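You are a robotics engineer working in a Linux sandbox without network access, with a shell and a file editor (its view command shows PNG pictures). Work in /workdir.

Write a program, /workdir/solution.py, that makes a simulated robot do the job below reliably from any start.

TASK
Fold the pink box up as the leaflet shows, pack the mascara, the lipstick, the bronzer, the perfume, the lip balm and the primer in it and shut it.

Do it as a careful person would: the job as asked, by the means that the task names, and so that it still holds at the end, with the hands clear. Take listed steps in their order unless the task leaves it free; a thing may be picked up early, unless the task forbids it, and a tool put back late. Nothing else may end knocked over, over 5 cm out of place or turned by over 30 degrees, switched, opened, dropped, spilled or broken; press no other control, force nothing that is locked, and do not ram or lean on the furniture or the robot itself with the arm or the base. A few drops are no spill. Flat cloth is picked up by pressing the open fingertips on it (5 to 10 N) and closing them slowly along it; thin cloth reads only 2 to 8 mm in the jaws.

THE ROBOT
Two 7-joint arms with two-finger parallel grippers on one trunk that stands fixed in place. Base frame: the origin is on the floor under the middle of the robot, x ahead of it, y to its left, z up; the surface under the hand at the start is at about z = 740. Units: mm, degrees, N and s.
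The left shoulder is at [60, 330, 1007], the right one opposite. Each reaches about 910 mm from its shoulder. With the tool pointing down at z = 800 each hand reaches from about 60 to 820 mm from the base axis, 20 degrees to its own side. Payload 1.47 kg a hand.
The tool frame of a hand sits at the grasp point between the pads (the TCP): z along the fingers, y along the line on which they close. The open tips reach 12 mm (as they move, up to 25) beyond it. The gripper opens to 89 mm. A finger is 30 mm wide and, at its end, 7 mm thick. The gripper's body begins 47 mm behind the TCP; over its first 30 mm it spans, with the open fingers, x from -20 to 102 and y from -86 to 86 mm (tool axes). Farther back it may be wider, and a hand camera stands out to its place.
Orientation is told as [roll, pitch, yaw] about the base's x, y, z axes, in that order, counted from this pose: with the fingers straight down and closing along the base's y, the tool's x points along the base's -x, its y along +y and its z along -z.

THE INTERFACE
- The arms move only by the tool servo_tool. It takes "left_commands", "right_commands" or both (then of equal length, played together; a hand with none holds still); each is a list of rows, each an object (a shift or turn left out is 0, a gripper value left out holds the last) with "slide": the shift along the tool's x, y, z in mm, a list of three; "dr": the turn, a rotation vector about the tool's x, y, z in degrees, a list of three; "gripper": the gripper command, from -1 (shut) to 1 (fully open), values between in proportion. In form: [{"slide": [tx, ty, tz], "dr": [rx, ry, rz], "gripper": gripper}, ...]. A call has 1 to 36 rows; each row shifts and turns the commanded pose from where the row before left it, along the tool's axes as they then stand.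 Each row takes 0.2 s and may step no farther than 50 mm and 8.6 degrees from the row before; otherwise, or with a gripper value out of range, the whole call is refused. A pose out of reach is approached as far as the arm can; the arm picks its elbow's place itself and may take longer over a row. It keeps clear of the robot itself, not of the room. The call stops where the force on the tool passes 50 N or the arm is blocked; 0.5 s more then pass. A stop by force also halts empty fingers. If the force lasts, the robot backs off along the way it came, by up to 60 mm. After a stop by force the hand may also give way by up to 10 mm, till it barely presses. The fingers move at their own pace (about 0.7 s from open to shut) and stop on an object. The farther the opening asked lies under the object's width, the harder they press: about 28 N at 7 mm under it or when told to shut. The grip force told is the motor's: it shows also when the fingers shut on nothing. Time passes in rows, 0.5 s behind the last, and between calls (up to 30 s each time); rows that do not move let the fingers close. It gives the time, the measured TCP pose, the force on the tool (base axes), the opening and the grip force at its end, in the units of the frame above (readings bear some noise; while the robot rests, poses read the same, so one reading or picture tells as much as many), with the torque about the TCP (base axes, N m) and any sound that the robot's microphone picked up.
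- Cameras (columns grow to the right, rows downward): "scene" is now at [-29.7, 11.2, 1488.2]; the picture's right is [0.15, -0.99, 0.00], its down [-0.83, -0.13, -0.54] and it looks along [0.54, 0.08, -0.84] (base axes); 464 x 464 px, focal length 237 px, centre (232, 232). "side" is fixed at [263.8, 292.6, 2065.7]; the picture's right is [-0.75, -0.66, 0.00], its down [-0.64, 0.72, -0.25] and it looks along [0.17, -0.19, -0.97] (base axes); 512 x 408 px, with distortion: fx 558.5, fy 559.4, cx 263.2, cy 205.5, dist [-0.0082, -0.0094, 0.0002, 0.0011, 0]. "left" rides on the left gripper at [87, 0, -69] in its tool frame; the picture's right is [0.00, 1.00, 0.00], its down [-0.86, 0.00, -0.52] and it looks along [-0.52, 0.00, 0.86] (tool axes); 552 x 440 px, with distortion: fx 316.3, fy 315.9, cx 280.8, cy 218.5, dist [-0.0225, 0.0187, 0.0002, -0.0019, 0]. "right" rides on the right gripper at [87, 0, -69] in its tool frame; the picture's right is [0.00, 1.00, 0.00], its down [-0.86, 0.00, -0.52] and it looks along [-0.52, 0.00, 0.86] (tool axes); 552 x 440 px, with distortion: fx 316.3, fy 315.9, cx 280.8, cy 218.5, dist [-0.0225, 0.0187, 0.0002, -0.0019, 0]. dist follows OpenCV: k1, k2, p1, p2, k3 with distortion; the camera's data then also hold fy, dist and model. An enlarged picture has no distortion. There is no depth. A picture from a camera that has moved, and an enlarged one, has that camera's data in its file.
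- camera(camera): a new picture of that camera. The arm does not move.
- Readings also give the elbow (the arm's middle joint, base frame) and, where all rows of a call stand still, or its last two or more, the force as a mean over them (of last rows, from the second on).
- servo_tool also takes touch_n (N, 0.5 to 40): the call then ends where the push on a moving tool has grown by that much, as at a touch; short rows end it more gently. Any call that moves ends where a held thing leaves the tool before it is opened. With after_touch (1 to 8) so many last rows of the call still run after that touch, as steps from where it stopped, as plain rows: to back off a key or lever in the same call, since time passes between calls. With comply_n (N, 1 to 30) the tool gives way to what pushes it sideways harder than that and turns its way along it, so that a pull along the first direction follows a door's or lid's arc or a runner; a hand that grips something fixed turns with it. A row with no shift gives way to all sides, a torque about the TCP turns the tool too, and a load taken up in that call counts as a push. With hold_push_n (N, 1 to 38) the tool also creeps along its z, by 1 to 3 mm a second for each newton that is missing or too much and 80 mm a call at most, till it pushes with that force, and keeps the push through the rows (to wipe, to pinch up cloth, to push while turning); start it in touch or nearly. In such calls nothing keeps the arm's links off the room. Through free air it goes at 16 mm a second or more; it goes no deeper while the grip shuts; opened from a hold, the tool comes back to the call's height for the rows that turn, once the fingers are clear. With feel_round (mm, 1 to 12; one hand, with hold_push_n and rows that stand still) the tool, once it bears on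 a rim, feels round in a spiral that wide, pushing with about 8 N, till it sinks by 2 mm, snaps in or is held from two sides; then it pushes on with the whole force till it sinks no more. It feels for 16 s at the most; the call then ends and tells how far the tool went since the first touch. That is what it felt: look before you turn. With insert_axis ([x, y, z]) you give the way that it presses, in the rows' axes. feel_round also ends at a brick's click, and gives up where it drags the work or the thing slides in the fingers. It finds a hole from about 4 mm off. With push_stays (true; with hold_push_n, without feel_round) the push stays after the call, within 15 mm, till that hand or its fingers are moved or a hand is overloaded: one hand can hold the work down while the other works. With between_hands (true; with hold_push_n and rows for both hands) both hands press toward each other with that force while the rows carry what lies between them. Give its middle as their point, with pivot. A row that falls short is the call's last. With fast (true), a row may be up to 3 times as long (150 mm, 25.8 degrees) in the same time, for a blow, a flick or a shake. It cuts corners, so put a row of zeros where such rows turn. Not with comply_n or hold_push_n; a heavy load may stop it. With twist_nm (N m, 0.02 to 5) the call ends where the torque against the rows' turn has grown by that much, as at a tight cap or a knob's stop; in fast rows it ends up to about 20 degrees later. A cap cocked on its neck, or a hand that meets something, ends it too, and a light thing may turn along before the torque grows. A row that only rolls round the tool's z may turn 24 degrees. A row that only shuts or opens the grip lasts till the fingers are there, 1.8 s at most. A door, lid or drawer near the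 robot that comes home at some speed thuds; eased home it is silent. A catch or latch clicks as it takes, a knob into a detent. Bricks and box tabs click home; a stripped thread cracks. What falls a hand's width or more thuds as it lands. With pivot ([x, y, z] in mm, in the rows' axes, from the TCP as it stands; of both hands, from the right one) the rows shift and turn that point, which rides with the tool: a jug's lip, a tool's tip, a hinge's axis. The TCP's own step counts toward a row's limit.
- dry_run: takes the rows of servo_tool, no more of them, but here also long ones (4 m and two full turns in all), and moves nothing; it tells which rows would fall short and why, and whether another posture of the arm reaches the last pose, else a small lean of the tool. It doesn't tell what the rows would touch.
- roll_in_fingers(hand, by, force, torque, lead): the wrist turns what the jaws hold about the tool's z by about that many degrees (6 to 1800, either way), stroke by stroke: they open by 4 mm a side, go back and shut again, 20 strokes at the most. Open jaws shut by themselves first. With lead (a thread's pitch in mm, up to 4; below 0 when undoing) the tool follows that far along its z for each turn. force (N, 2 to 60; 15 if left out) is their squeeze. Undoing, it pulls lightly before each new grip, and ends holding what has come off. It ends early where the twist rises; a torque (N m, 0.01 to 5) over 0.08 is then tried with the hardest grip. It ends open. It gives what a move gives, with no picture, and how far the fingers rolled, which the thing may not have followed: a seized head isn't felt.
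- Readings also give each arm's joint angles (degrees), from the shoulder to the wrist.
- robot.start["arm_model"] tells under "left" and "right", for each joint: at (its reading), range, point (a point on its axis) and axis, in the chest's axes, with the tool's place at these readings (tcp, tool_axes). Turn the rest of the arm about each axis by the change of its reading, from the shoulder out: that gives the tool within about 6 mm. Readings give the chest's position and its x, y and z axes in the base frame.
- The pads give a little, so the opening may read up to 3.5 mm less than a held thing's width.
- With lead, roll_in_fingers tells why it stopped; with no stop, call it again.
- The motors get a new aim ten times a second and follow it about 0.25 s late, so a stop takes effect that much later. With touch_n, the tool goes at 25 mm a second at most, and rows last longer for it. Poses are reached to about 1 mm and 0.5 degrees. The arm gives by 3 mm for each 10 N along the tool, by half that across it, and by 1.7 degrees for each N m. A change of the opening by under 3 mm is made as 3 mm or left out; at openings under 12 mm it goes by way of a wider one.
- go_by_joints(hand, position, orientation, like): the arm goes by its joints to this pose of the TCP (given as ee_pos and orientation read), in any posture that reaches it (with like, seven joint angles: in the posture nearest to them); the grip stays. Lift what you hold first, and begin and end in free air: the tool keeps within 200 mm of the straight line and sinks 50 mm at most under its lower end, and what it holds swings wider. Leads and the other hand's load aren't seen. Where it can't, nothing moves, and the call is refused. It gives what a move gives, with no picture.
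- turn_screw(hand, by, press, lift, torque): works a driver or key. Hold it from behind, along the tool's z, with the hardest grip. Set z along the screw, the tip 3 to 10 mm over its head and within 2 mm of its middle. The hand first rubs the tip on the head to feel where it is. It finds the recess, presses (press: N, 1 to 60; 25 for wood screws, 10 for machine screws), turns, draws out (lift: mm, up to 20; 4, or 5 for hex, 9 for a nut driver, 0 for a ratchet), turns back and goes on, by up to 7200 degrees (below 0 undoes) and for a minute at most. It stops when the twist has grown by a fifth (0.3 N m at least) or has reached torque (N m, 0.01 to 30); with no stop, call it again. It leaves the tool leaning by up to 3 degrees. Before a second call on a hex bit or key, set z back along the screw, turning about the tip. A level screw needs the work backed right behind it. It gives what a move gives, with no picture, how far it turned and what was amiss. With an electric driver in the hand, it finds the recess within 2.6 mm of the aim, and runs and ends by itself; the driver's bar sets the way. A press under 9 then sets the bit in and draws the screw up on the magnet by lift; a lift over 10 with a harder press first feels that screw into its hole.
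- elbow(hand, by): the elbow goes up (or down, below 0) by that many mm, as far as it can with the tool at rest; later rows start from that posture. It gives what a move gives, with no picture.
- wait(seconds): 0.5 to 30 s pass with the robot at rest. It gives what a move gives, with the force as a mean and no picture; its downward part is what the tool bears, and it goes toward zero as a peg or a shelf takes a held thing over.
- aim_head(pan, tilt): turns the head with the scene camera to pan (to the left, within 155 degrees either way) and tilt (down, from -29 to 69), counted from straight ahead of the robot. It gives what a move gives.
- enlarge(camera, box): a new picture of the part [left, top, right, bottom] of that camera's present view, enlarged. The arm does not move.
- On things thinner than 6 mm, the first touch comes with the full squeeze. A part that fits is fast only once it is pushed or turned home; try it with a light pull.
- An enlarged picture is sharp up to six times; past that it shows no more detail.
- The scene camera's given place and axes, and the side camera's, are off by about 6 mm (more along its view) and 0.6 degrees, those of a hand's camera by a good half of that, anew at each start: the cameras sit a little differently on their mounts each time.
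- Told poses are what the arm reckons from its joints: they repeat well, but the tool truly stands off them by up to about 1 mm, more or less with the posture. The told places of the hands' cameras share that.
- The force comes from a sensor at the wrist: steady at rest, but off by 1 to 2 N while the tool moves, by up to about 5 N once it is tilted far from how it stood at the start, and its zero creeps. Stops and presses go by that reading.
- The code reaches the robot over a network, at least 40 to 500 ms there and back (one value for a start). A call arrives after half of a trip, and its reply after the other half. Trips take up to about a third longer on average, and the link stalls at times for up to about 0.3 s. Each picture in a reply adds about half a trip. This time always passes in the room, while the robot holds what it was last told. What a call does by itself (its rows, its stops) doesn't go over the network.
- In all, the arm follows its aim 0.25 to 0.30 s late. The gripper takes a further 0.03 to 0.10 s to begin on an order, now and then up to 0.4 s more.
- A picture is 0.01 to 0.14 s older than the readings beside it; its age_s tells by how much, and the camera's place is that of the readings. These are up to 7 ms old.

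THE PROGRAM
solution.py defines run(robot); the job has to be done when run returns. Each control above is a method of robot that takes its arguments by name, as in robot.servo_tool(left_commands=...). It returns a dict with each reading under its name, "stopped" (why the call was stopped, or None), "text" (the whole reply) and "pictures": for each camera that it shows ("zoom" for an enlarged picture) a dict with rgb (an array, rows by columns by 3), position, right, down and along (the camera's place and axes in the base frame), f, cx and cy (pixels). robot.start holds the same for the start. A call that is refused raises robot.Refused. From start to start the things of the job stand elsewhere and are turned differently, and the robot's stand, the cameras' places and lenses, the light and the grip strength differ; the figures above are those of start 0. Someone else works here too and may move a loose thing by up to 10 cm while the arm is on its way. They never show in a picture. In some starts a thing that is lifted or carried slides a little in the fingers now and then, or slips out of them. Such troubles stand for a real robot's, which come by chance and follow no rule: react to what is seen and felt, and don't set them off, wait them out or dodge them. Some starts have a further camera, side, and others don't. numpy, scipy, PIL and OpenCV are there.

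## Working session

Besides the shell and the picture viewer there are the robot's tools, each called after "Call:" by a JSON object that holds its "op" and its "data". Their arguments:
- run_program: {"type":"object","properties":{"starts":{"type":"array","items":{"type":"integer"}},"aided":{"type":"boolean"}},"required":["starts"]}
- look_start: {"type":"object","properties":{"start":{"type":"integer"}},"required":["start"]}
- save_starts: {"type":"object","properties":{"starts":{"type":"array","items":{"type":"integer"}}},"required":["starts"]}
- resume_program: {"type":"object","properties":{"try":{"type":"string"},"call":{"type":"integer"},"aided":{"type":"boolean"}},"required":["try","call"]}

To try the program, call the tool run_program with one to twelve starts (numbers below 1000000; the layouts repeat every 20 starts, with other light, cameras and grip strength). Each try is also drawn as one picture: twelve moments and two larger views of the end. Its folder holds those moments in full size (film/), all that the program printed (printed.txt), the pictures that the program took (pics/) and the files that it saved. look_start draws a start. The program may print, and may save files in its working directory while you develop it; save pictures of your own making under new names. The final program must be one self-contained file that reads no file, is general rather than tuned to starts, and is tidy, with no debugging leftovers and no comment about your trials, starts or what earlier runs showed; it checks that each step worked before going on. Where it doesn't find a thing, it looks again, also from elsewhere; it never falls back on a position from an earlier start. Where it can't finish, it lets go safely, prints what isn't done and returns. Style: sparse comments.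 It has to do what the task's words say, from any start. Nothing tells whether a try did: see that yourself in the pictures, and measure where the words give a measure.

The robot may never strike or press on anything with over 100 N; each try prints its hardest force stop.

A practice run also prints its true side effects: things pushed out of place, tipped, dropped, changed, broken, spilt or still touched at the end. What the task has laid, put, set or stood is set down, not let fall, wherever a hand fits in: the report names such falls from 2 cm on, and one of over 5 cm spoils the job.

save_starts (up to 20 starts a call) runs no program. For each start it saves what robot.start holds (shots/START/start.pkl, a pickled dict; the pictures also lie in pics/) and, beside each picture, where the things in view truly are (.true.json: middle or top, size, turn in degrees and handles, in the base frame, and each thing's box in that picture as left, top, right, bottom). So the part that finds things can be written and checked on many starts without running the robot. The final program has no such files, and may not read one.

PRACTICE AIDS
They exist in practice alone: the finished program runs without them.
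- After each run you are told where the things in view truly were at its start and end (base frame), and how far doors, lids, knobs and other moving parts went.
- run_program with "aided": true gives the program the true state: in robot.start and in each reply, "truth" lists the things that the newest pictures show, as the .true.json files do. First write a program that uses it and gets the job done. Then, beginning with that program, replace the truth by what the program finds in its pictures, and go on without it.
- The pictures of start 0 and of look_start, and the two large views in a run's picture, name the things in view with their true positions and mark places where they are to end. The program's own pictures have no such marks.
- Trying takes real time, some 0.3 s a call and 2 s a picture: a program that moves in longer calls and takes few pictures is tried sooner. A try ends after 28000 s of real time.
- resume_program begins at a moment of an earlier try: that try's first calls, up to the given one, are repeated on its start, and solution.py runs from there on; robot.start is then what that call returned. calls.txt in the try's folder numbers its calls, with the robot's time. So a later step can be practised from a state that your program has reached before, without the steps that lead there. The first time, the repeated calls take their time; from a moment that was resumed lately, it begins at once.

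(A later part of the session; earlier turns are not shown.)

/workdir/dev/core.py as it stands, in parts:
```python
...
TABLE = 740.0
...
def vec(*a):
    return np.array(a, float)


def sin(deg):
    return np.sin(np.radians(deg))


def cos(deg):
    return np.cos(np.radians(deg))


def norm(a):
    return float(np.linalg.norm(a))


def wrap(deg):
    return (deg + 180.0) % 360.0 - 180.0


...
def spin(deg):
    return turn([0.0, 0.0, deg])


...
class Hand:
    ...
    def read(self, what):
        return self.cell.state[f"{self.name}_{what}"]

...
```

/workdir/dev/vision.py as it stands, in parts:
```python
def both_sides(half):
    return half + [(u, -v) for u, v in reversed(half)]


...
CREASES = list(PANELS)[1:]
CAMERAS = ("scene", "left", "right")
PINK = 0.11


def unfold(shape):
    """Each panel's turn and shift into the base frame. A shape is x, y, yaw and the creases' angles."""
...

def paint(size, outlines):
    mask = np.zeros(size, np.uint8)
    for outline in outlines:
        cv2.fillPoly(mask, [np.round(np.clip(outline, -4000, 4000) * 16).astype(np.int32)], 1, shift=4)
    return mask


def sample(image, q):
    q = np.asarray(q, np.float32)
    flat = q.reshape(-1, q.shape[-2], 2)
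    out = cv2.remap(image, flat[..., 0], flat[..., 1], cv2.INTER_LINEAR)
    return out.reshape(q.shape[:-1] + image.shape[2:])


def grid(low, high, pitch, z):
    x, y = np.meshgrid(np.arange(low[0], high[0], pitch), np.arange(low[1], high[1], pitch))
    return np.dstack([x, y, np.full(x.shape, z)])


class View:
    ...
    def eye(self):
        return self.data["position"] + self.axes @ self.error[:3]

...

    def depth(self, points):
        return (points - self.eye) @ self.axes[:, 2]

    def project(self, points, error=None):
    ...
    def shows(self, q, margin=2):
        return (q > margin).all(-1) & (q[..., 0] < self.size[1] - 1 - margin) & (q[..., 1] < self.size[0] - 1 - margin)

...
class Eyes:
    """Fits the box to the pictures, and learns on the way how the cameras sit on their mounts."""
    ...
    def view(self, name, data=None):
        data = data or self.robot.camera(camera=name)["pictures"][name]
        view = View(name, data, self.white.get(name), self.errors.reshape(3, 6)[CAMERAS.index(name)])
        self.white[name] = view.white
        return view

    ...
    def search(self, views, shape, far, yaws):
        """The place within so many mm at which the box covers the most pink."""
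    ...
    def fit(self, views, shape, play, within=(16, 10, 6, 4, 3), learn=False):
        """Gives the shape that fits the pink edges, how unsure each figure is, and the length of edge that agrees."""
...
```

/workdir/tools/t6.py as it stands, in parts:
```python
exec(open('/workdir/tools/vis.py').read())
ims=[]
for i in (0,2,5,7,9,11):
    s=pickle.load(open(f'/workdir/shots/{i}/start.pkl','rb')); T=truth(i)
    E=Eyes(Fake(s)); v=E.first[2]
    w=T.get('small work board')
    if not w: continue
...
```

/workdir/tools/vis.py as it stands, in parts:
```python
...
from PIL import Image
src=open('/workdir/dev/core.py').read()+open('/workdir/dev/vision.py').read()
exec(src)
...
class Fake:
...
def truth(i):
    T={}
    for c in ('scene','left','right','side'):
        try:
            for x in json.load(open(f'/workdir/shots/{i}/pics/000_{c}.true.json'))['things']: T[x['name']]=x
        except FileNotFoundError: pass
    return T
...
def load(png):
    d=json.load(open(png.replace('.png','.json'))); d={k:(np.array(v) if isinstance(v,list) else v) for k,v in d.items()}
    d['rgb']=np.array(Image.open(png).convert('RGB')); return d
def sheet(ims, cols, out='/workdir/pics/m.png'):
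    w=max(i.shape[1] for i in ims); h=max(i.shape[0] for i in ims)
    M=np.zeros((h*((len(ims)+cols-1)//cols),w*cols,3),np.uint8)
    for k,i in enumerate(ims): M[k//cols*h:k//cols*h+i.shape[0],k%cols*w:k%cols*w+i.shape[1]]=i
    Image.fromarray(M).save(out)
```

View /workdir/pics/m.png

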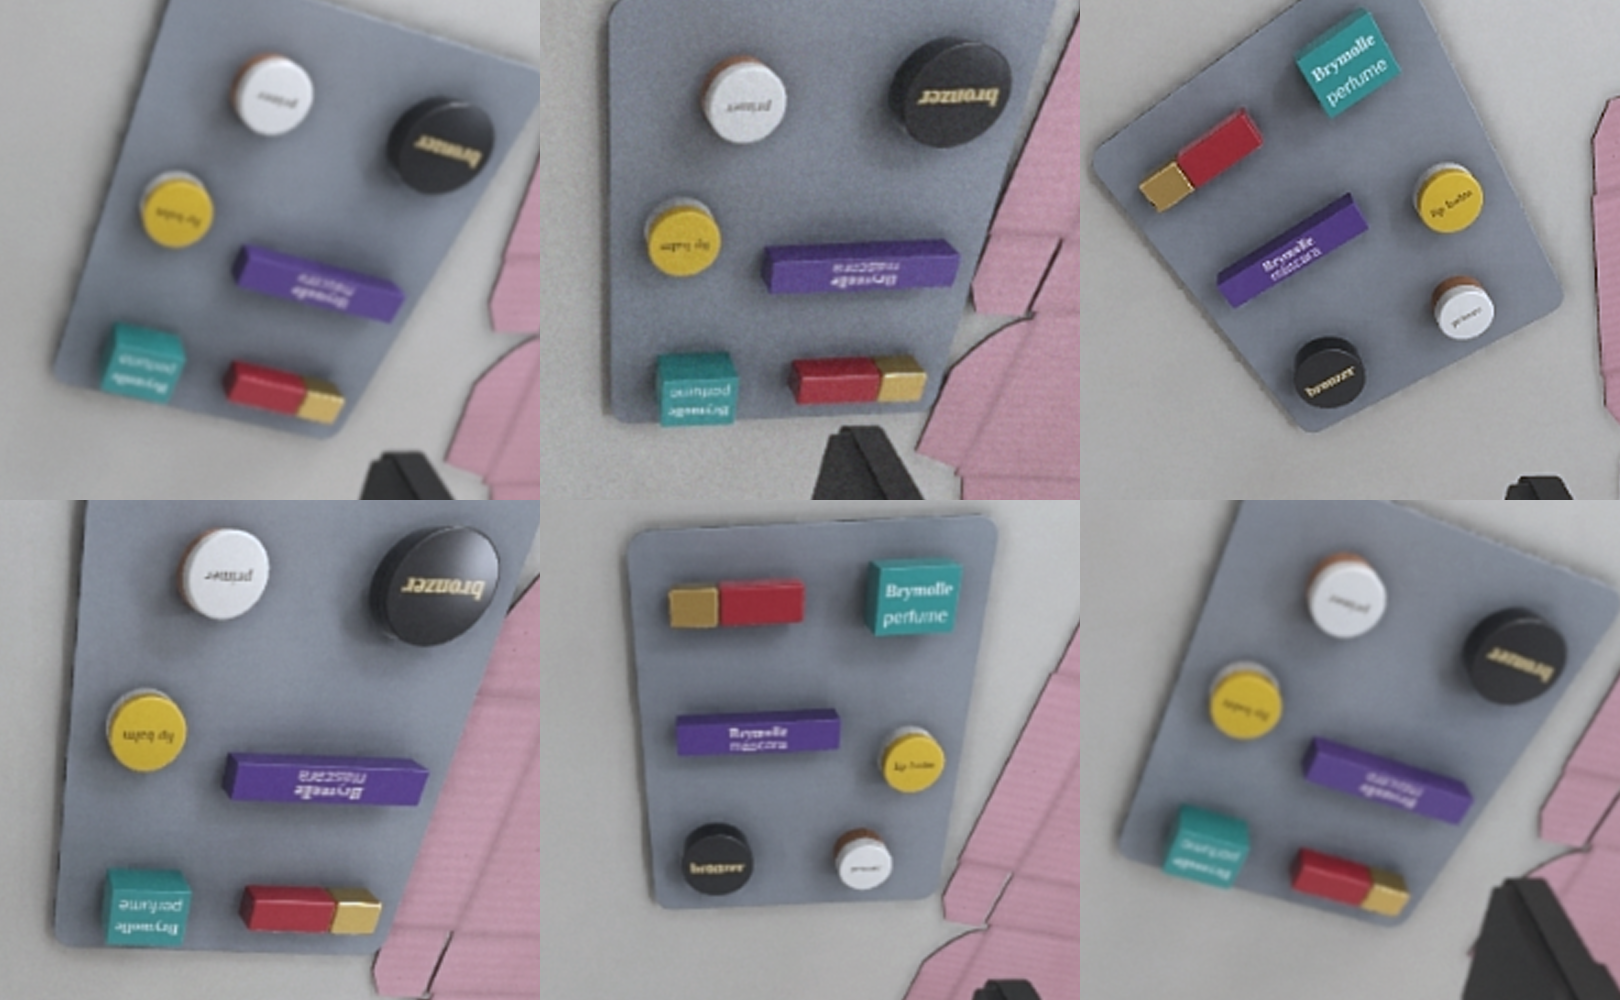

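```bash
cd /workdir && cat > dev/things.py <<'E'


class Thing:
    """A block or a disc. Its parts: colour, from and to as shares of its length, and how far down from its top."""

    def __init__(self, name, size, parts, slot=None, disc=False):
        self.name, self.parts, self.slot, self.disc = name, parts, slot, disc
        self.length, self.width, self.height = size
        self.at = None

    def outline(self, start=0.0, end=1.0):
        if self.disc:
            return self.length / 2 * np.array([(cos(a), sin(a)) for a in range(0, 360, 12)])
        return np.array(both_sides([((t - 0.5) * self.length, self.width / 2) for t in (start, end)]))

    def stencils(self, yaw, slant, pitch):
        """For each part, what counts for and against it in a picture of the plane of the thing's top."""
        n = int((np.hypot(self.length, self.width) / 2 + self.height * norm(slant) + 10) / pitch)
        covered, out = np.zeros((2 * n + 1,) * 2, np.uint8), []
        for _, start, end, down in self.parts:
            top = self.outline(start, end) @ spin(yaw)[:2, :2].T
            hull = cv2.convexHull(np.float32(np.vstack([top, top + down * slant]) / pitch + n))[:, 0]
            out.append(paint(covered.shape, [hull]) & ~covered)
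            covered = covered | out[-1]
        rings = [(cv2.distanceTransform(1 - mask, cv2.DIST_L2, 3) <= 6 / pitch) & (mask == 0) for mask in out]
        return [cv2.GaussianBlur(np.float32(mask - ring * mask.sum() / max(ring.sum(), 1)) / covered.sum(), (0, 0), 1 / pitch)
                for mask, ring in zip(out, rings)]

    def match(self, view, near, level, far, yaws, pitch):
        z, best = TABLE + level + self.height, (-1.0, None)
        slant = (view.eye[:2] - near[:2]) / (view.eye[2] - z + self.height / 2)
        maps, steps = None, int(far / pitch)
        for yaw in [0] if self.disc else yaws:
            stencils = self.stencils(yaw, slant, pitch)
            if maps is None:
                half = (steps + len(stencils[0]) // 2) * pitch
                plane = grid(near[:2] - half, near[:2] + half + pitch / 2, pitch, z)
                q = view.project(plane)
                seen = view.shows(q) & (view.depth(plane) > 40)
                maps = [np.float32(np.where(seen, sample(view.likeness(part[0]), q), 0.4)) for part in self.parts]
            score = sum(cv2.matchTemplate(m, s, cv2.TM_CCORR) for m, s in zip(maps, stencils))
            _, top, _, place = cv2.minMaxLoc(score)
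            if top > best[0]:
                best = top, vec(*(near[:2] + pitch * (np.array(place) - steps)), yaw)
        return best

    def find(self, view, near, level, far):
        """How well the best place within so many mm looks like the thing, and its x, y and yaw."""
        rough = max(2.0, self.width / 40)
        _, at = self.match(view, near, level, far, range(0, 360 if len(self.parts) > 1 else 180, 10), rough)
        return self.match(view, at, level, 4 * rough, at[2] + np.arange(-8, 9, 2), rough / 4)


def things():
    board = Thing("board", (250, 200, 8), [("slate", 0, 1, 8)])
    return board, [
        Thing("mascara", (96, 19, 19), [("purple", 0, 1, 19)], (36, 40)),
        Thing("lipstick", (72, 20, 20), [("red", 0, 0.63, 20), ("gold", 0.63, 1, 20)], (36, -50)),
        Thing("bronzer", (48, 48, 18), [("black", 0, 1, 18)], (-18, -64), disc=True),
        Thing("perfume", (42, 34, 26), [("teal", 0, 1, 26)], (-18, -15)),
        Thing("lip balm", (36, 36, 20), [("yellow", 0, 1, 7)], (-18, 28), disc=True),
        Thing("primer", (34, 34, 24), [("white", 0, 1, 8), ("brown", 0, 1, 24)], (-18, 71), disc=True)]
E
python3 - <<'E'
import re
p='/workdir/dev/vision.py'; s=open(p).read()
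s=s.replace('''PINK = 0.11
''','''PINK = 0.11
HUES = {"purple": (-104, 0.10), "red": (-6, 0.27), "gold": (43, 0.13), "yellow": (50, 0.24), "teal": (180, 0.135),
        "brown": (19, 0.22), "slate": (-143, 0.036)}
''')
s=s.replace('''def paint(''','''def ramp(x, none, full):
    return np.clip((x - none) / (full - none), 0, 1)


def paint(''')
s=s.replace('''    def depth(self, points):''','''    def likeness(self, colour):
        r, g, b = np.moveaxis(self.shares, 2, 0)
        strength = np.linalg.norm(self.shares - 1 / 3, axis=2)
        if colour == "white":
            return ramp(self.light, 0.75, 1.1) * ramp(strength, 0.05, 0.03)
        if colour == "black":
            dark = ramp(self.light, 0.55, 0.42) * ramp(strength, 0.1, 0.06)
            # The fingers are as dark, but they reach to the picture's rim.
            _, blobs = cv2.connectedComponents(np.uint8(self.light < 0.4))
            return dark * ~np.isin(blobs, blobs[-1][blobs[-1] > 0])
        hue, usual = HUES[colour]
        off = wrap(np.degrees(np.arctan2(np.sqrt(3) * (g - b), 2 * r - g - b)) - hue)
        return ramp(abs(off), 18 + 1 / usual, 8 + 0.6 / usual) * ramp(strength / usual, 0.4, 0.7)

    def depth(self, points):''')
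open(p,'w').write(s)
p='/workdir/tools/vis.py'; s=open(p).read()
s=s.replace("open('/workdir/dev/vision.py').read()","open('/workdir/dev/vision.py').read()+open('/workdir/dev/things.py').read()")
open(p,'w').write(s)
E
cat > tools/t7.py <<'E'
exec(open('/workdir/tools/vis.py').read())
for i in range(20):
    s=pickle.load(open(f'/workdir/shots/{i}/start.pkl','rb')); T=truth(i)
    E=Eyes(Fake(s))
    sh=E.search(E.first, vec(490,150,0,*[0]*len(CREASES)), 200, range(-60,61,4))
    f,sd,L=E.fit(E.first, sh, [0.01]*len(CREASES), learn=True)
    board,items=things()
    t0=time.time()
    for v in (E.first[0],E.first[2]):
        sc,at=board.find(v,vec(500,-120),0,200)
        w=T.get('small work board')
        out=f"{i:2d} {v.name[0]} board {sc:.2f} " + (str((at-[*w['centre'][:2],at[2]-wrap(2*(at[2]-w['yaw']-90))/2]).round().astype(int).tolist()) if w else str(at))
        for it in items:
            sc2,a=it.find(v,at,8,200)
            t=T.get(it.name)
            if t: out+=f" | {it.name[:4]} {sc2:.2f} {a[0]-t['centre'][0]:.0f},{a[1]-t['centre'][1]:.0f}"+('' if it.disc else f",{wrap(2*(a[2]-t['yaw']))/2:.0f}")
        print(out)
print(time.time()-t0)
E
python3 tools/t7.py
```

```text
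Traceback (most recent call last):
  File "/workdir/tools/t7.py", line 10, in <module>
    sc,at=board.find(v,vec(500,-120),0,200)
          ~~~~~~~~~~^^^^^^^^^^^^^^^^^^^^^^^
  File "<string>", line 533, in find
  File "<string>", line 524, in match
  File "<string>", line 524, in <genexpr>
cv2.error: OpenCV(4.12.0) /io/opencv/modules/imgproc/src/templmatch.cpp:1168: error: (-215:Assertion failed) (depth == CV_8U || depth == CV_32F) && type == _templ.type() && _img.dims() <= 2 in function 'matchTemplate'
```

```bash
cd /workdir && python3 - <<'E'
p='/workdir/dev/things.py'; s=open(p).read()
s=s.replace("np.float32(mask - ring * mask.sum() / max(ring.sum(), 1)) / covered.sum(), (0, 0)","np.float32((mask - ring * mask.sum() / max(ring.sum(), 1)) / covered.sum()), (0, 0)")
open(p,'w').write(s)
E
python3 tools/t7.py
```

```text
 0 s board 0.66 [2, 3, 1] | masc 0.62 -0,3,1 | lips 0.62 0,2,-1 | bron 0.61 0,2 | perf 0.76 -4,3,3 | lip  0.65 -0,2 | prim 0.56 -0,4
 0 r board 0.74 [2, 5, 1] | masc 0.81 1,5,1 | lips 0.72 0,4,-5 | bron 0.74 2,2 | perf 0.66 1,6,87 | lip  0.85 0,4 | prim 0.69 0,4
 1 s board 0.65 [1, 0, 0] | masc 0.53 -1,0,0 | lips 0.55 -1,1,-4 | bron 0.61 -1,-0 | perf 0.74 -4,-0,6 | lip  0.61 -2,1 | prim 0.52 -2,3
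 1 r board 0.69 [0, 2, 0] | masc 0.84 -2,4,0 | lips 0.71 -1,2,-4 | bron 0.56 1,-1 | perf 0.70 -1,2,82 | lip  0.87 -2,1 | prim 0.65 -3,3
 2 s board 0.56 [6, -1, 1] | masc 0.61 0,-3,-1 | lips 0.57 2,-2,-7 | bron 0.72 -0,-2 | perf 0.75 -2,-2,5 | lip  0.58 1,-2 | prim 0.38 2,-1
 2 r board 0.71 [2, 0, 1] | masc 0.84 -1,0,1 | lips 0.72 -1,0,-3 | bron 0.75 0,-2 | perf 0.69 1,1,79 | lip  0.86 -1,-2 | prim 0.70 -1,0
 3 s board 0.63 [466.2 -81.2   6. ] | masc 0.64 2,0,0 | lips 0.57 2,1,-10 | bron 0.58 1,0 | perf 0.76 -1,-0,6 | lip  0.64 1,1 | prim 0.53 2,3
 3 r board 0.37 [483.8 -52.5  94. ] | masc 0.47 -2,4,0 | lips 0.57 -2,4,-6 | bron 0.13 170,-134 | perf 0.68 -1,4,86 | lip  0.88 -2,2 | prim 0.21 -3,4
 4 s board 0.60 [ 485.  -163.8   -4. ] | masc 0.65 -1,-1,-1 | lips 0.64 0,-1,-3 | bron 0.66 0,-1 | perf 0.76 -3,-0,7 | lip  0.67 -1,0 | prim 0.35 0,-0
 4 r board 0.72 [ 483.8 -163.8   -6. ] | masc 0.84 0,1,-1 | lips 0.74 0,-0,-3 | bron 0.74 2,-2 | perf 0.64 1,0,87 | lip  0.86 -0,0 | prim 0.71 1,0
 5 s board 0.69 [0, -2, 0] | masc 0.66 1,-2,0 | lips 0.61 0,-1,4 | bron 0.72 -1,-2 | perf 0.74 1,-2,0 | lip  0.66 -0,-2 | prim 0.54 0,-0
 5 r board 0.76 [-2, 1, 0] | masc 0.85 -2,-1,0 | lips 0.75 -1,0,0 | bron 0.74 -4,-2 | perf 0.86 -1,0,-2 | lip  0.86 -2,-1 | prim 0.64 -2,-0
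 6 s board 0.64 [0, -4, 0] | masc 0.62 -1,-4,2 | lips 0.51 -1,-4,-6 | bron 0.54 -2,-2 | perf 0.75 -1,-4,6 | lip  0.65 -1,-2 | prim 0.31 -2,-1
 6 r board 0.77 [-1, 1, 0] | masc 0.86 0,1,0 | lips 0.75 -2,2,0 | bron 0.74 -2,-2 | perf 0.86 0,1,0 | lip  0.86 -2,0 | prim 0.60 -2,0
 7 s board 0.67 [3, -2, 0] | masc 0.62 2,-2,0 | lips 0.63 2,-2,-2 | bron 0.68 2,-2 | perf 0.78 0,-2,4 | lip  0.72 2,-2 | prim 0.58 2,-0
 7 r board 0.72 [4, 0, 0] | masc 0.84 1,-1,0 | lips 0.70 1,-4,-4 | bron 0.58 5,-6 | perf 0.68 2,-1,84 | lip  0.86 1,-2 | prim 0.68 2,-2
 8 s board 0.67 [0, -3, 0] | masc 0.62 -2,-4,2 | lips 0.68 -2,-2,-2 | bron 0.75 -2,-4 | perf 0.78 -4,-2,4 | lip  0.70 -3,-2 | prim 0.57 -2,-2
 8 r board 0.73 [1, 0, 0] | masc 0.84 -0,0,0 | lips 0.76 -2,-0,-2 | bron 0.76 0,-4 | perf 0.62 -2,-1,80 | lip  0.87 -0,-1 | prim 0.80 -1,-1
 9 s board 0.66 [-3, 0, -1] | masc 0.66 -2,-2,-3 | lips 0.59 -2,0,5 | bron 0.66 -3,-1 | perf 0.72 -3,-1,5 | lip  0.59 -3,-1 | prim 0.46 -2,1
 9 r board 0.76 [-1, 3, -1] | masc 0.84 -1,2,-1 | lips 0.76 -0,2,1 | bron 0.74 -2,0 | perf 0.87 -1,2,1 | lip  0.85 -2,0 | prim 0.61 -2,2
10 s board 0.67 [ 448.8 -120.    86. ] | masc 0.62 0,-2,2 | lips 0.50 9,-3,-2 | bron 0.68 -0,-1 | perf 0.72 1,-3,6 | lip  0.58 0,-1 | prim 0.49 -1,-1
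10 r board 0.75 [ 451.2 -120.    88. ] | masc 0.85 3,0,0 | lips 0.70 5,-0,-2 | bron 0.72 5,-2 | perf 0.87 3,-1,0 | lip  0.85 1,-0 | prim 0.67 1,0
11 s board 0.61 [5, -1, 1] | masc 0.61 1,0,-1 | lips 0.57 3,1,-1 | bron 0.63 1,-1 | perf 0.74 -1,1,-7 | lip  0.62 1,0 | prim 0.54 1,1
11 r board 0.70 [2, 0, -1] | masc 0.83 0,2,1 | lips 0.73 -0,1,-5 | bron 0.74 0,-0 | perf 0.70 1,2,81 | lip  0.87 -2,1 | prim 0.70 -0,2
12 s board 0.62 [2, 0, -1] | masc 0.62 -0,2,1 | lips 0.58 -2,2,-3 | bron 0.68 -2,-0 | perf 0.77 -2,3,3 | lip  0.59 -2,2 | prim 0.52 -1,4
12 r board 0.71 [0, 3, -1] | masc 0.81 0,2,1 | lips 0.73 -2,2,-1 | bron 0.74 -1,-1 | perf 0.69 -0,2,81 | lip  0.86 -1,2 | prim 0.64 -1,3
13 s board 0.64 [ 412.5 -185.    62. ] | masc 0.57 2,-4,-4 | lips 0.54 0,-3,-2 | bron 0.57 0,-3 | perf 0.69 2,-4,-4 | lip  0.62 1,-4 | prim 0.43 2,-2
13 r board 0.64 [ 408.8 -182.5   62. ] | masc 0.86 -0,-2,0 | lips 0.76 -1,-2,-2 | bron 0.74 -1,-4 | perf 0.54 -2,-1,-2 | lip  0.84 -3,-2 | prim 0.57 -2,-0
14 s board 0.64 [ 540.  -137.5   14. ] | masc 0.67 -3,-2,-1 | lips 0.41 -1,-6,7 | bron 0.68 -4,-3 | perf 0.72 -5,-2,3 | lip  0.51 -4,-3 | prim 0.36 -2,-3
14 r board 0.68 [ 540. -135.   12.] | masc 0.86 -3,0,-1 | lips 0.75 -2,-0,-3 | bron 0.72 -2,-2 | perf 0.87 -2,-2,3 | lip  0.86 -3,-2 | prim 0.66 -4,-1
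15 s board 0.40 [1, -6, -1] | masc 0.59 2,-6,1 | lips 0.23 -102,109,73 | bron 0.59 0,-6 | perf 0.00 -163,-122,-13 | lip  0.44 4,-3 | prim 0.39 2,-4
15 r board 0.76 [0, -1, 1] | masc 0.86 1,-3,1 | lips 0.76 -2,-4,1 | bron 0.74 -1,-5 | perf 0.85 0,-4,-1 | lip  0.86 -1,-4 | prim 0.57 -1,-1
16 s board 0.68 [ 500.  -111.2   82. ] | masc 0.58 -2,1,2 | lips 0.47 -4,2,-4 | bron 0.62 -4,1 | perf 0.71 -2,0,4 | lip  0.55 -0,1 | prim 0.49 -2,2
16 r board 0.78 [ 500. -110.   82.] | masc 0.83 0,2,0 | lips 0.79 -2,2,0 | bron 0.73 -2,1 | perf 0.83 -0,0,0 | lip  0.86 -2,2 | prim 0.65 -2,4
17 s board 0.66 [0, 2, 0] | masc 0.57 -3,2,0 | lips 0.64 -2,1,-2 | bron 0.72 -1,-0 | perf 0.78 -4,2,6 | lip  0.72 -3,1 | prim 0.59 -4,2
17 r board 0.72 [1, 3, 0] | masc 0.82 0,4,0 | lips 0.74 -1,3,-2 | bron 0.74 2,-0 | perf 0.64 0,4,80 | lip  0.86 -0,2 | prim 0.78 -0,2
18 s board 0.61 [4, -1, 0] | masc 0.60 0,-0,-2 | lips 0.56 0,0,2 | bron 0.71 1,-1 | perf 0.73 -2,-0,-8 | lip  0.59 0,0 | prim 0.50 2,0
18 r board 0.74 [0, 2, 0] | masc 0.84 0,2,0 | lips 0.72 -0,0,-2 | bron 0.74 0,-2 | perf 0.69 1,0,80 | lip  0.87 -1,-0 | prim 0.67 -2,2
19 s board 0.68 [4, -2, -1] | masc 0.60 4,-3,3 | lips 0.57 12,-3,-1 | bron 0.74 4,-4 | perf 0.76 3,-4,5 | lip  0.63 2,-4 | prim 0.51 5,-4
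19 r board 0.75 [4, -1, 1] | masc 0.85 4,-1,1 | lips 0.72 8,-1,1 | bron 0.75 6,-3 | perf 0.86 4,-1,1 | lip  0.86 2,-3 | prim 0.67 3,-2
0.9003598690032959
```

```bash
cd /workdir && python3 - <<'E'
p='/workdir/dev/things.py'; s=open(p).read()
a=s.index("    def stencils"); b=s.index("def things()")
s=s[:a]+'''    def stencils(self, yaw, eye, pitch):
        """For each part, what counts for and against it on the plane of the thing's top, seen from the eye."""
        n = int((np.hypot(self.length, self.width) / 2 + self.height * norm(eye[:2]) / eye[2] + 10) / pitch)
        covered, masks = np.zeros((2 * n + 1,) * 2, np.uint8), []
        for _, start, end, down in self.parts:
            top = self.outline(start, end) @ spin(yaw)[:2, :2].T
            foot = top + (eye[:2] - top) * down / (eye[2] + down)
            hull = paint(covered.shape, [cv2.convexHull(np.float32(np.vstack([top, foot]) / pitch + n))[:, 0]])
            masks.append(hull & ~covered)
            covered = covered | hull
        rings = [(cv2.distanceTransform(1 - mask, cv2.DIST_L2, 3) <= 6 / pitch) & (mask == 0) for mask in masks]
        if not self.disc:
            rings = [ring & (covered == 0) for ring in rings]
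        return [cv2.GaussianBlur(np.float32((mask - ring * mask.sum() / max(ring.sum(), 1)) / covered.sum()), (0, 0), 1 / pitch)
                for mask, ring in zip(masks, rings)]

    def match(self, view, near, level, far, yaws, pitch):
        z, best = TABLE + level + self.height, (-1.0, None)
        maps, steps = None, int(far / pitch)
        for yaw in [0] if self.disc else yaws:
            stencils = self.stencils(yaw, view.eye - (*near[:2], z), pitch)
            if maps is None:
                half = (steps + len(stencils[0]) // 2) * pitch
                plane = grid(near[:2] - half, near[:2] + half + pitch / 2, pitch, z)
                q = view.project(plane)
                seen = view.shows(q) & (view.depth(plane) > 40)
                maps = [np.float32(np.where(seen, sample(view.likeness(part[0]), q), 0.4)) for part in self.parts]
            score = sum(cv2.matchTemplate(m, s, cv2.TM_CCORR) for m, s in zip(maps, stencils))
            _, top, _, place = cv2.minMaxLoc(score)
            if top > best[0]:
                best = top, vec(*(near[:2] + pitch * (np.array(place) - steps)), yaw)
        return best

    def find(self, view, near, level, far):
        """How well the best place within so many mm looks like the thing, and its x, y and yaw."""
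        rough, yaws = max(2.0, self.width / 40), range(0, 180 * len(self.parts), 10)
        _, at = self.match(view, near, level, far, yaws, rough)
        _, at = self.match(view, at, level, 8 * rough, yaws, rough / 2)
        return self.match(view, at, level, 2 * rough, at[2] + np.arange(-8, 9, 2), rough / 4)


'''+s[b:]
open(p,'w').write(s)
E
python3 tools/t7.py | grep ' r '; cat > tools/t8.py <<'E'
exec(open('/workdir/tools/vis.py').read())
ims=[]
for i in (0,7,5):
    s=pickle.load(open(f'/workdir/shots/{i}/start.pkl','rb')); T=truth(i)
    E=Eyes(Fake(s)); v=E.first[2]
    w=T.get('small work board')
    q=v.project(np.array([*w['centre'][:2],760.]))
    M=np.array([[2.0,0,250-2.0*q[0]],[0,2.0,230-2.0*q[1]]])
    for cs in (('red','gold','purple'),('white','black','brown'),('yellow','teal','slate')):
        im=(np.dstack([v.likeness(c) for c in cs])*255).astype(np.uint8)
        ims.append(cv2.warpAffine(im,M,(500,460),flags=cv2.INTER_LINEAR))
sheet(ims,3)
E
python3 tools/t8.py
```

```text
 0 r board 0.75 [0, 4, 1] | masc 0.80 0,4,1 | lips 0.76 -1,4,-3 | bron 0.73 1,1 | perf 0.86 -1,5,1 | lip  0.86 -0,4 | prim 0.72 0,4
 1 r board 0.66 [-3, 1, 0] | masc 0.81 -2,3,0 | lips 0.76 -2,2,-4 | bron 0.54 0,-2 | perf 0.87 -3,1,0 | lip  0.88 -3,0 | prim 0.69 -3,3
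 2 r board 0.70 [0, 0, 1] | masc 0.83 -1,-1,1 | lips 0.76 -1,0,-3 | bron 0.73 -0,-4 | perf 0.88 -2,0,-1 | lip  0.87 -1,-2 | prim 0.74 -1,-0
 3 r board 0.39 [461.2 -81.2   6. ] | masc 0.48 -2,0,-2 | lips 0.60 -2,4,-4 | bron 0.13 171,-134 | perf 0.84 -2,2,2 | lip  0.89 -2,1 | prim 0.22 -3,3
 4 r board 0.72 [ 481.2 -163.8  174. ] | masc 0.83 -0,0,1 | lips 0.78 -0,-0,-3 | bron 0.74 2,-2 | perf 0.88 -1,1,-3 | lip  0.87 -0,0 | prim 0.75 1,0
 5 r board 0.76 [-4, 0, 0] | masc 0.82 -2,-1,0 | lips 0.79 -2,-0,0 | bron 0.72 -4,-2 | perf 0.85 -2,-1,0 | lip  0.87 -2,-1 | prim 0.67 -2,-1
 6 r board 0.78 [-2, 0, 0] | masc 0.85 -2,1,0 | lips 0.79 -2,1,0 | bron 0.73 -3,-2 | perf 0.85 -1,1,0 | lip  0.87 -2,-0 | prim 0.64 -3,0
 7 r board 0.73 [2, -3, 0] | masc 0.84 0,-2,0 | lips 0.74 0,-3,-2 | bron 0.60 4,-8 | perf 0.87 0,-2,0 | lip  0.87 0,-2 | prim 0.73 2,-2
 8 r board 0.73 [-2, -2, 0] | masc 0.82 -1,-1,0 | lips 0.80 -2,-0,-2 | bron 0.75 0,-5 | perf 0.86 -2,-0,0 | lip  0.88 -0,-1 | prim 0.84 -1,-1
 9 r board 0.75 [-2, 2, 1] | masc 0.80 -2,1,-1 | lips 0.80 -0,1,1 | bron 0.73 -3,0 | perf 0.86 -2,2,1 | lip  0.85 -2,0 | prim 0.64 -2,2
10 r board 0.76 [ 450. -120.   88.] | masc 0.84 2,0,0 | lips 0.74 4,-1,-2 | bron 0.68 4,-1 | perf 0.86 2,-2,-2 | lip  0.86 1,-0 | prim 0.71 0,0
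11 r board 0.69 [-1, 0, -1] | masc 0.79 -0,1,-1 | lips 0.77 -1,2,-1 | bron 0.73 -1,-1 | perf 0.87 -2,2,-1 | lip  0.87 -2,1 | prim 0.73 -0,2
12 r board 0.72 [-1, 3, -1] | masc 0.79 -1,2,1 | lips 0.77 -2,2,-1 | bron 0.73 -2,-1 | perf 0.86 -2,2,1 | lip  0.87 -2,2 | prim 0.68 -1,3
13 r board 0.63 [ 408.8 -183.8   62. ] | masc 0.84 -1,-2,0 | lips 0.81 -2,-2,-2 | bron 0.72 -2,-4 | perf 0.57 -1,-2,-2 | lip  0.85 -3,-3 | prim 0.60 -2,-0
14 r board 0.68 [ 537.5 -136.2   12. ] | masc 0.84 -3,-1,-1 | lips 0.79 -3,-1,1 | bron 0.69 -3,-3 | perf 0.87 -4,-2,3 | lip  0.87 -4,-2 | prim 0.70 -4,-1
15 r board 0.55 [1, 24, 89] | masc 0.84 -0,-3,-1 | lips 0.80 -2,-4,1 | bron 0.72 -2,-6 | perf 0.82 -1,-4,-1 | lip  0.87 -1,-5 | prim 0.60 -2,-1
16 r board 0.77 [ 498.8 -111.2   82. ] | masc 0.80 -1,3,0 | lips 0.81 -2,2,0 | bron 0.71 -3,1 | perf 0.80 -1,1,0 | lip  0.87 -2,2 | prim 0.68 -2,4
17 r board 0.72 [0, 3, 0] | masc 0.80 -1,3,0 | lips 0.78 -1,3,-2 | bron 0.74 1,-1 | perf 0.84 -0,4,-2 | lip  0.87 -1,2 | prim 0.82 -1,2
18 r board 0.74 [-2, 0, 0] | masc 0.83 -1,0,0 | lips 0.77 -0,0,-2 | bron 0.72 0,-3 | perf 0.86 -0,-0,0 | lip  0.88 -2,-0 | prim 0.71 -2,1
19 r board 0.75 [3, -2, 1] | masc 0.84 3,-2,1 | lips 0.77 6,-2,1 | bron 0.74 5,-4 | perf 0.87 3,-2,-1 | lip  0.87 2,-4 | prim 0.72 3,-2
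```

View /workdir/pics/m.png

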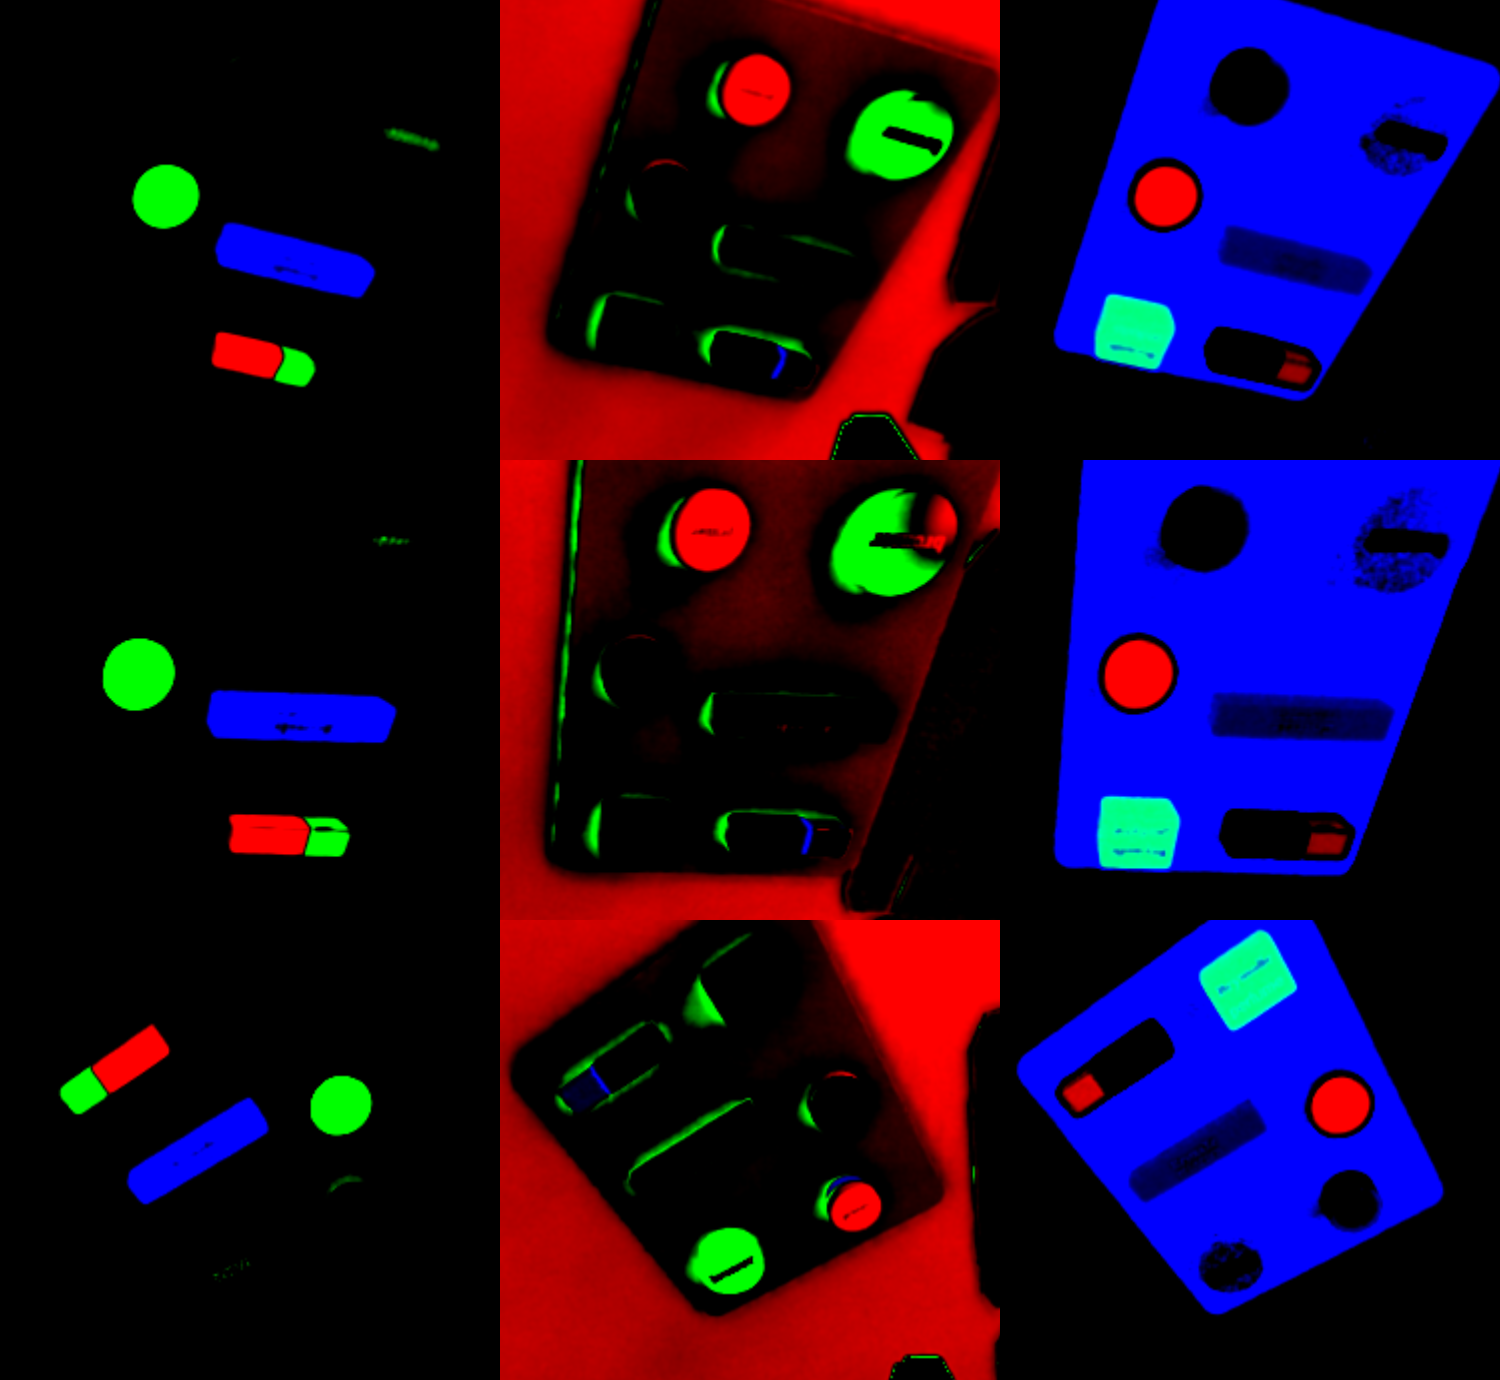

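```bash
cd /workdir && cat > dev/things.py <<'E'


class Thing:
    """A block or a disc, told by colours that reach so far down from its top."""

    def __init__(self, name, size, colours, down=None, slot=None, disc=False):
        self.name, self.colours, self.slot, self.disc = name, colours, slot, disc
        self.length, self.width, self.height = size
        self.down, self.at = down or self.height, None

    def outline(self, yaw):
        if self.disc:
            return self.length / 2 * np.array([(cos(a), sin(a)) for a in range(0, 360, 12)])
        return np.array(both_sides([(-self.length, self.width), (self.length, self.width)])) / 2 @ spin(yaw)[:2, :2].T

    def stencil(self, yaw, eye, pitch):
        """What counts for and against the thing on the plane of its top, as seen from the eye."""
        n = int((np.hypot(self.length, self.width) / 2 + self.down * norm(eye[:2]) / eye[2] + 10) / pitch)
        top = self.outline(yaw)
        foot = top + (eye[:2] - top) * self.down / (eye[2] + self.down)
        mask = paint((2 * n + 1,) * 2, [cv2.convexHull(np.float32(np.vstack([top, foot]) / pitch + n))[:, 0]])
        ring = (cv2.distanceTransform(1 - mask, cv2.DIST_L2, 3) <= 6 / pitch) & (mask == 0)
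        return cv2.GaussianBlur(np.float32(mask / mask.sum() - ring / ring.sum()), (0, 0), 1 / pitch)

    def match(self, view, likeness, near, level, far, yaws, pitch):
        z, steps, yaws = TABLE + level + self.height, int(far / pitch), [0] if self.disc else yaws
        stencils = [self.stencil(yaw, view.eye - (*near[:2], z), pitch) for yaw in yaws]
        half = (steps + len(stencils[0]) // 2) * pitch
        plane = grid(near[:2] - half, near[:2] + half + pitch / 2, pitch, z)
        q = view.project(plane)
        seen = np.float32(np.where(view.shows(q) & (view.depth(plane) > 40), sample(likeness, q), 0.3))
        scores = np.array([cv2.matchTemplate(seen, stencil, cv2.TM_CCORR) for stencil in stencils])
        k, row, column = np.unravel_index(scores.argmax(), scores.shape)
        return scores.max(), vec(*(near[:2] + pitch * (vec(column, row) - steps)), yaws[k])

    def find(self, view, near, level, far):
        """How well the best place within so many mm looks like the thing, and its x, y and yaw."""
        likeness = np.float32(np.max([view.likeness(colour) for colour in self.colours], 0))
        rough, yaws = max(2.0, self.width / 40), range(0, 180, 10)
        _, at = self.match(view, likeness, near, level, far, yaws, rough)
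        _, at = self.match(view, likeness, at, level, 8 * rough, yaws, rough / 2)
        return self.match(view, likeness, at, level, 2 * rough, at[2] + np.arange(-8, 9, 2), rough / 4)


def things():
    board = Thing("board", (250, 200, 8), ["slate"])
    return board, [
        Thing("mascara", (96, 19, 19), ["purple"], slot=(36, 40)),
        Thing("lipstick", (72, 20, 20), ["red", "gold"], slot=(36, -50)),
        Thing("bronzer", (48, 48, 18), ["black"], slot=(-18, -64), disc=True),
        Thing("perfume", (42, 34, 26), ["teal"], slot=(-18, -15)),
        Thing("lip balm", (36, 36, 20), ["yellow"], down=7, slot=(-18, 28), disc=True),
        Thing("primer", (34, 34, 24), ["white"], down=8, slot=(-18, 71), disc=True)]
E
sed -i 's/dark = ramp(self.light, 0.55, 0.42) \* ramp(strength, 0.1, 0.06)/dark = ramp(self.light, 0.5, 0.36) * ramp(strength, 0.1, 0.06)/; s/        "brown": (19, 0.22), "slate"/        "slate"/; s/ramp(self.light, 0.75, 1.1)/ramp(self.light, 0.75, 1.15)/' dev/vision.py
python3 tools/t7.py
```

```text
 0 s board 0.65 [0, 3, 1] | masc 0.61 -1,3,1 | lips 0.64 0,3,-1 | bron 0.52 -0,2 | perf 0.76 -5,4,9 | lip  0.65 -1,2 | prim 0.73 -1,4
 0 r board 0.75 [0, 4, 1] | masc 0.80 0,4,1 | lips 0.77 -0,5,-3 | bron 0.69 1,1 | perf 0.86 -1,5,1 | lip  0.86 -0,4 | prim 0.82 0,4
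 1 s board 0.64 [0, 1, 0] | masc 0.50 -3,0,-4 | lips 0.57 -1,0,-4 | bron 0.48 -1,0 | perf 0.73 -6,0,8 | lip  0.62 -3,1 | prim 0.68 -2,2
 1 r board 0.66 [-3, 1, 0] | masc 0.81 -2,3,0 | lips 0.76 -2,2,-4 | bron 0.53 -0,-1 | perf 0.87 -3,1,0 | lip  0.88 -3,0 | prim 0.81 -3,3
 2 s board 0.57 [5, 0, 1] | masc 0.59 0,-3,1 | lips 0.59 1,-2,-3 | bron 0.70 -0,-2 | perf 0.74 -2,-2,9 | lip  0.59 1,-2 | prim 0.45 2,-1
 2 r board 0.70 [0, 0, 1] | masc 0.83 -1,-1,1 | lips 0.77 -1,0,-3 | bron 0.70 -0,-3 | perf 0.88 -2,0,-1 | lip  0.87 -1,-2 | prim 0.83 -1,-0
 3 s board 0.63 [463.8 -80.    6. ] | masc 0.62 2,0,0 | lips 0.58 2,2,-6 | bron 0.49 1,1 | perf 0.75 -1,0,6 | lip  0.64 1,2 | prim 0.70 2,2
 3 r board 0.40 [461.2 -81.2   6. ] | masc 0.48 -2,0,-2 | lips 0.57 -3,4,0 | bron 0.08 -2,-101 | perf 0.84 -2,2,2 | lip  0.89 -2,1 | prim 0.24 -3,3
 4 s board 0.60 [ 483.8 -163.8  176. ] | masc 0.63 -1,-1,-1 | lips 0.67 0,-2,-1 | bron 0.73 -0,-1 | perf 0.75 -3,-0,7 | lip  0.67 -1,0 | prim 0.40 1,-0
 4 r board 0.72 [ 481.2 -163.8  174. ] | masc 0.83 -0,0,1 | lips 0.78 -0,-0,-1 | bron 0.72 2,-2 | perf 0.88 -1,1,-3 | lip  0.87 -0,0 | prim 0.83 1,0
 5 s board 0.69 [-1, 0, 0] | masc 0.64 0,-1,0 | lips 0.64 0,-2,4 | bron 0.69 -2,-1 | perf 0.70 0,-2,-2 | lip  0.67 -0,-1 | prim 0.73 0,-1
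 5 r board 0.76 [-4, 0, 0] | masc 0.82 -2,-1,0 | lips 0.79 -2,-0,0 | bron 0.75 -4,-2 | perf 0.85 -2,-1,0 | lip  0.87 -2,-1 | prim 0.79 -2,-1
 6 s board 0.64 [0, -3, 0] | masc 0.61 -1,-3,2 | lips 0.52 2,-4,-4 | bron 0.63 -4,-3 | perf 0.74 -1,-4,6 | lip  0.66 -1,-2 | prim 0.37 -2,-1
 6 r board 0.78 [-2, 0, 0] | masc 0.85 -2,1,0 | lips 0.80 -1,1,0 | bron 0.74 -3,-2 | perf 0.85 -1,1,0 | lip  0.87 -2,-0 | prim 0.76 -3,0
 7 s board 0.66 [2, -2, 0] | masc 0.60 1,-1,-2 | lips 0.65 2,-2,-2 | bron 0.59 2,-2 | perf 0.77 -0,-2,4 | lip  0.72 2,-2 | prim 0.75 2,-0
 7 r board 0.74 [2, -3, 0] | masc 0.84 0,-2,0 | lips 0.74 0,-2,-4 | bron 0.51 4,-7 | perf 0.87 0,-2,0 | lip  0.87 0,-2 | prim 0.80 2,-2
 8 s board 0.66 [-2, -3, 0] | masc 0.58 -2,-3,0 | lips 0.69 -2,-2,-2 | bron 0.72 -2,-4 | perf 0.76 -4,-2,4 | lip  0.71 -3,-2 | prim 0.70 -2,-2
 8 r board 0.74 [-2, -2, 0] | masc 0.82 -1,-1,0 | lips 0.81 -2,-0,-2 | bron 0.74 0,-4 | perf 0.86 -2,-0,0 | lip  0.88 -0,-1 | prim 0.84 -1,-1
 9 s board 0.67 [-3, 0, -1] | masc 0.65 -2,-2,-1 | lips 0.61 -2,-1,1 | bron 0.55 -4,-0 | perf 0.69 -3,-0,5 | lip  0.59 -3,-1 | prim 0.59 -2,1
 9 r board 0.75 [-2, 2, 1] | masc 0.80 -2,1,-1 | lips 0.80 -0,0,1 | bron 0.75 -3,0 | perf 0.86 -2,2,1 | lip  0.85 -2,0 | prim 0.79 -2,2
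10 s board 0.67 [ 450. -120.   88.] | masc 0.60 -0,-2,0 | lips 0.55 2,-2,0 | bron 0.58 -0,-1 | perf 0.72 1,-2,6 | lip  0.58 0,-1 | prim 0.61 -2,-1
10 r board 0.76 [ 450. -120.   88.] | masc 0.84 2,0,0 | lips 0.74 4,-1,-2 | bron 0.75 4,-0 | perf 0.86 2,-2,-2 | lip  0.86 1,-0 | prim 0.77 0,0
11 s board 0.61 [4, -1, 1] | masc 0.59 0,0,-1 | lips 0.59 2,1,-1 | bron 0.54 0,-1 | perf 0.73 -2,1,-9 | lip  0.62 1,0 | prim 0.72 1,1
11 r board 0.69 [-1, 0, -1] | masc 0.79 -0,1,-1 | lips 0.78 -0,2,-1 | bron 0.72 -1,-1 | perf 0.87 -2,2,-1 | lip  0.87 -2,1 | prim 0.83 -0,2
12 s board 0.62 [2, 1, -1] | masc 0.59 -2,2,1 | lips 0.60 -1,2,-1 | bron 0.62 -2,0 | perf 0.75 -2,3,1 | lip  0.60 -2,2 | prim 0.66 -1,3
12 r board 0.72 [-1, 3, -1] | masc 0.79 -1,2,1 | lips 0.78 -2,2,-1 | bron 0.73 -2,-1 | perf 0.86 -2,2,1 | lip  0.87 -2,2 | prim 0.78 -1,3
13 s board 0.64 [ 412.5 -185.    62. ] | masc 0.56 2,-4,-4 | lips 0.55 4,-5,-2 | bron 0.62 0,-3 | perf 0.70 1,-4,6 | lip  0.62 1,-4 | prim 0.49 2,-2
13 r board 0.65 [ 408.8 -183.8   62. ] | masc 0.84 -1,-2,0 | lips 0.81 -1,-2,-2 | bron 0.72 -2,-4 | perf 0.58 -1,-2,-2 | lip  0.85 -3,-3 | prim 0.73 -2,-0
14 s board 0.63 [ 537.5 -136.2   12. ] | masc 0.65 -4,-2,-1 | lips 0.43 -2,-4,7 | bron 0.56 -4,-3 | perf 0.72 -6,-2,3 | lip  0.51 -4,-3 | prim 0.43 -2,-3
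14 r board 0.68 [ 537.5 -136.2   12. ] | masc 0.84 -3,-1,-1 | lips 0.80 -3,-1,1 | bron 0.73 -3,-3 | perf 0.87 -4,-2,3 | lip  0.87 -4,-2 | prim 0.76 -4,-1
15 s board 0.40 [1, -5, -1] | masc 0.59 1,-6,3 | lips 0.35 -95,76,-41 | bron 0.62 0,-6 | perf 0.00 -175,-133,-13 | lip  0.45 3,-4 | prim 0.45 2,-4
15 r board 0.55 [1, 24, 89] | masc 0.84 -0,-3,-1 | lips 0.80 -0,-4,1 | bron 0.67 -2,-5 | perf 0.82 -1,-4,-1 | lip  0.87 -1,-5 | prim 0.75 -2,-1
16 s board 0.68 [ 498.8 -111.2   82. ] | masc 0.57 -3,2,2 | lips 0.49 -1,1,-2 | bron 0.53 -4,1 | perf 0.68 -2,1,4 | lip  0.56 -1,1 | prim 0.65 -2,2
16 r board 0.77 [ 498.8 -111.2   82. ] | masc 0.80 -1,3,0 | lips 0.81 -0,1,-2 | bron 0.73 -3,1 | perf 0.80 -1,1,0 | lip  0.87 -2,2 | prim 0.81 -2,4
17 s board 0.66 [-2, 2, 0] | masc 0.55 -4,1,2 | lips 0.66 -2,0,-2 | bron 0.66 -2,-0 | perf 0.76 -5,3,6 | lip  0.72 -3,1 | prim 0.73 -4,3
17 r board 0.73 [0, 3, 0] | masc 0.80 -1,3,0 | lips 0.79 -1,2,-2 | bron 0.69 2,-1 | perf 0.84 -0,4,-2 | lip  0.87 -1,2 | prim 0.83 -1,2
18 s board 0.61 [2, -1, 0] | masc 0.58 -0,-0,-2 | lips 0.58 -0,-0,2 | bron 0.67 0,-2 | perf 0.72 -2,0,16 | lip  0.59 0,-0 | prim 0.60 2,0
18 r board 0.74 [-2, 0, 0] | masc 0.83 -1,0,0 | lips 0.78 -0,1,-2 | bron 0.69 0,-2 | perf 0.86 -0,-0,0 | lip  0.88 -2,-0 | prim 0.80 -2,1
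19 s board 0.68 [4, -2, 1] | masc 0.58 3,-3,3 | lips 0.62 4,-4,1 | bron 0.69 4,-4 | perf 0.74 2,-4,5 | lip  0.64 2,-4 | prim 0.67 5,-4
19 r board 0.75 [3, -2, 1] | masc 0.84 3,-2,1 | lips 0.79 5,-2,1 | bron 0.76 5,-2 | perf 0.87 3,-2,-1 | lip  0.87 2,-4 | prim 0.82 3,-2
0.7652289867401123
```

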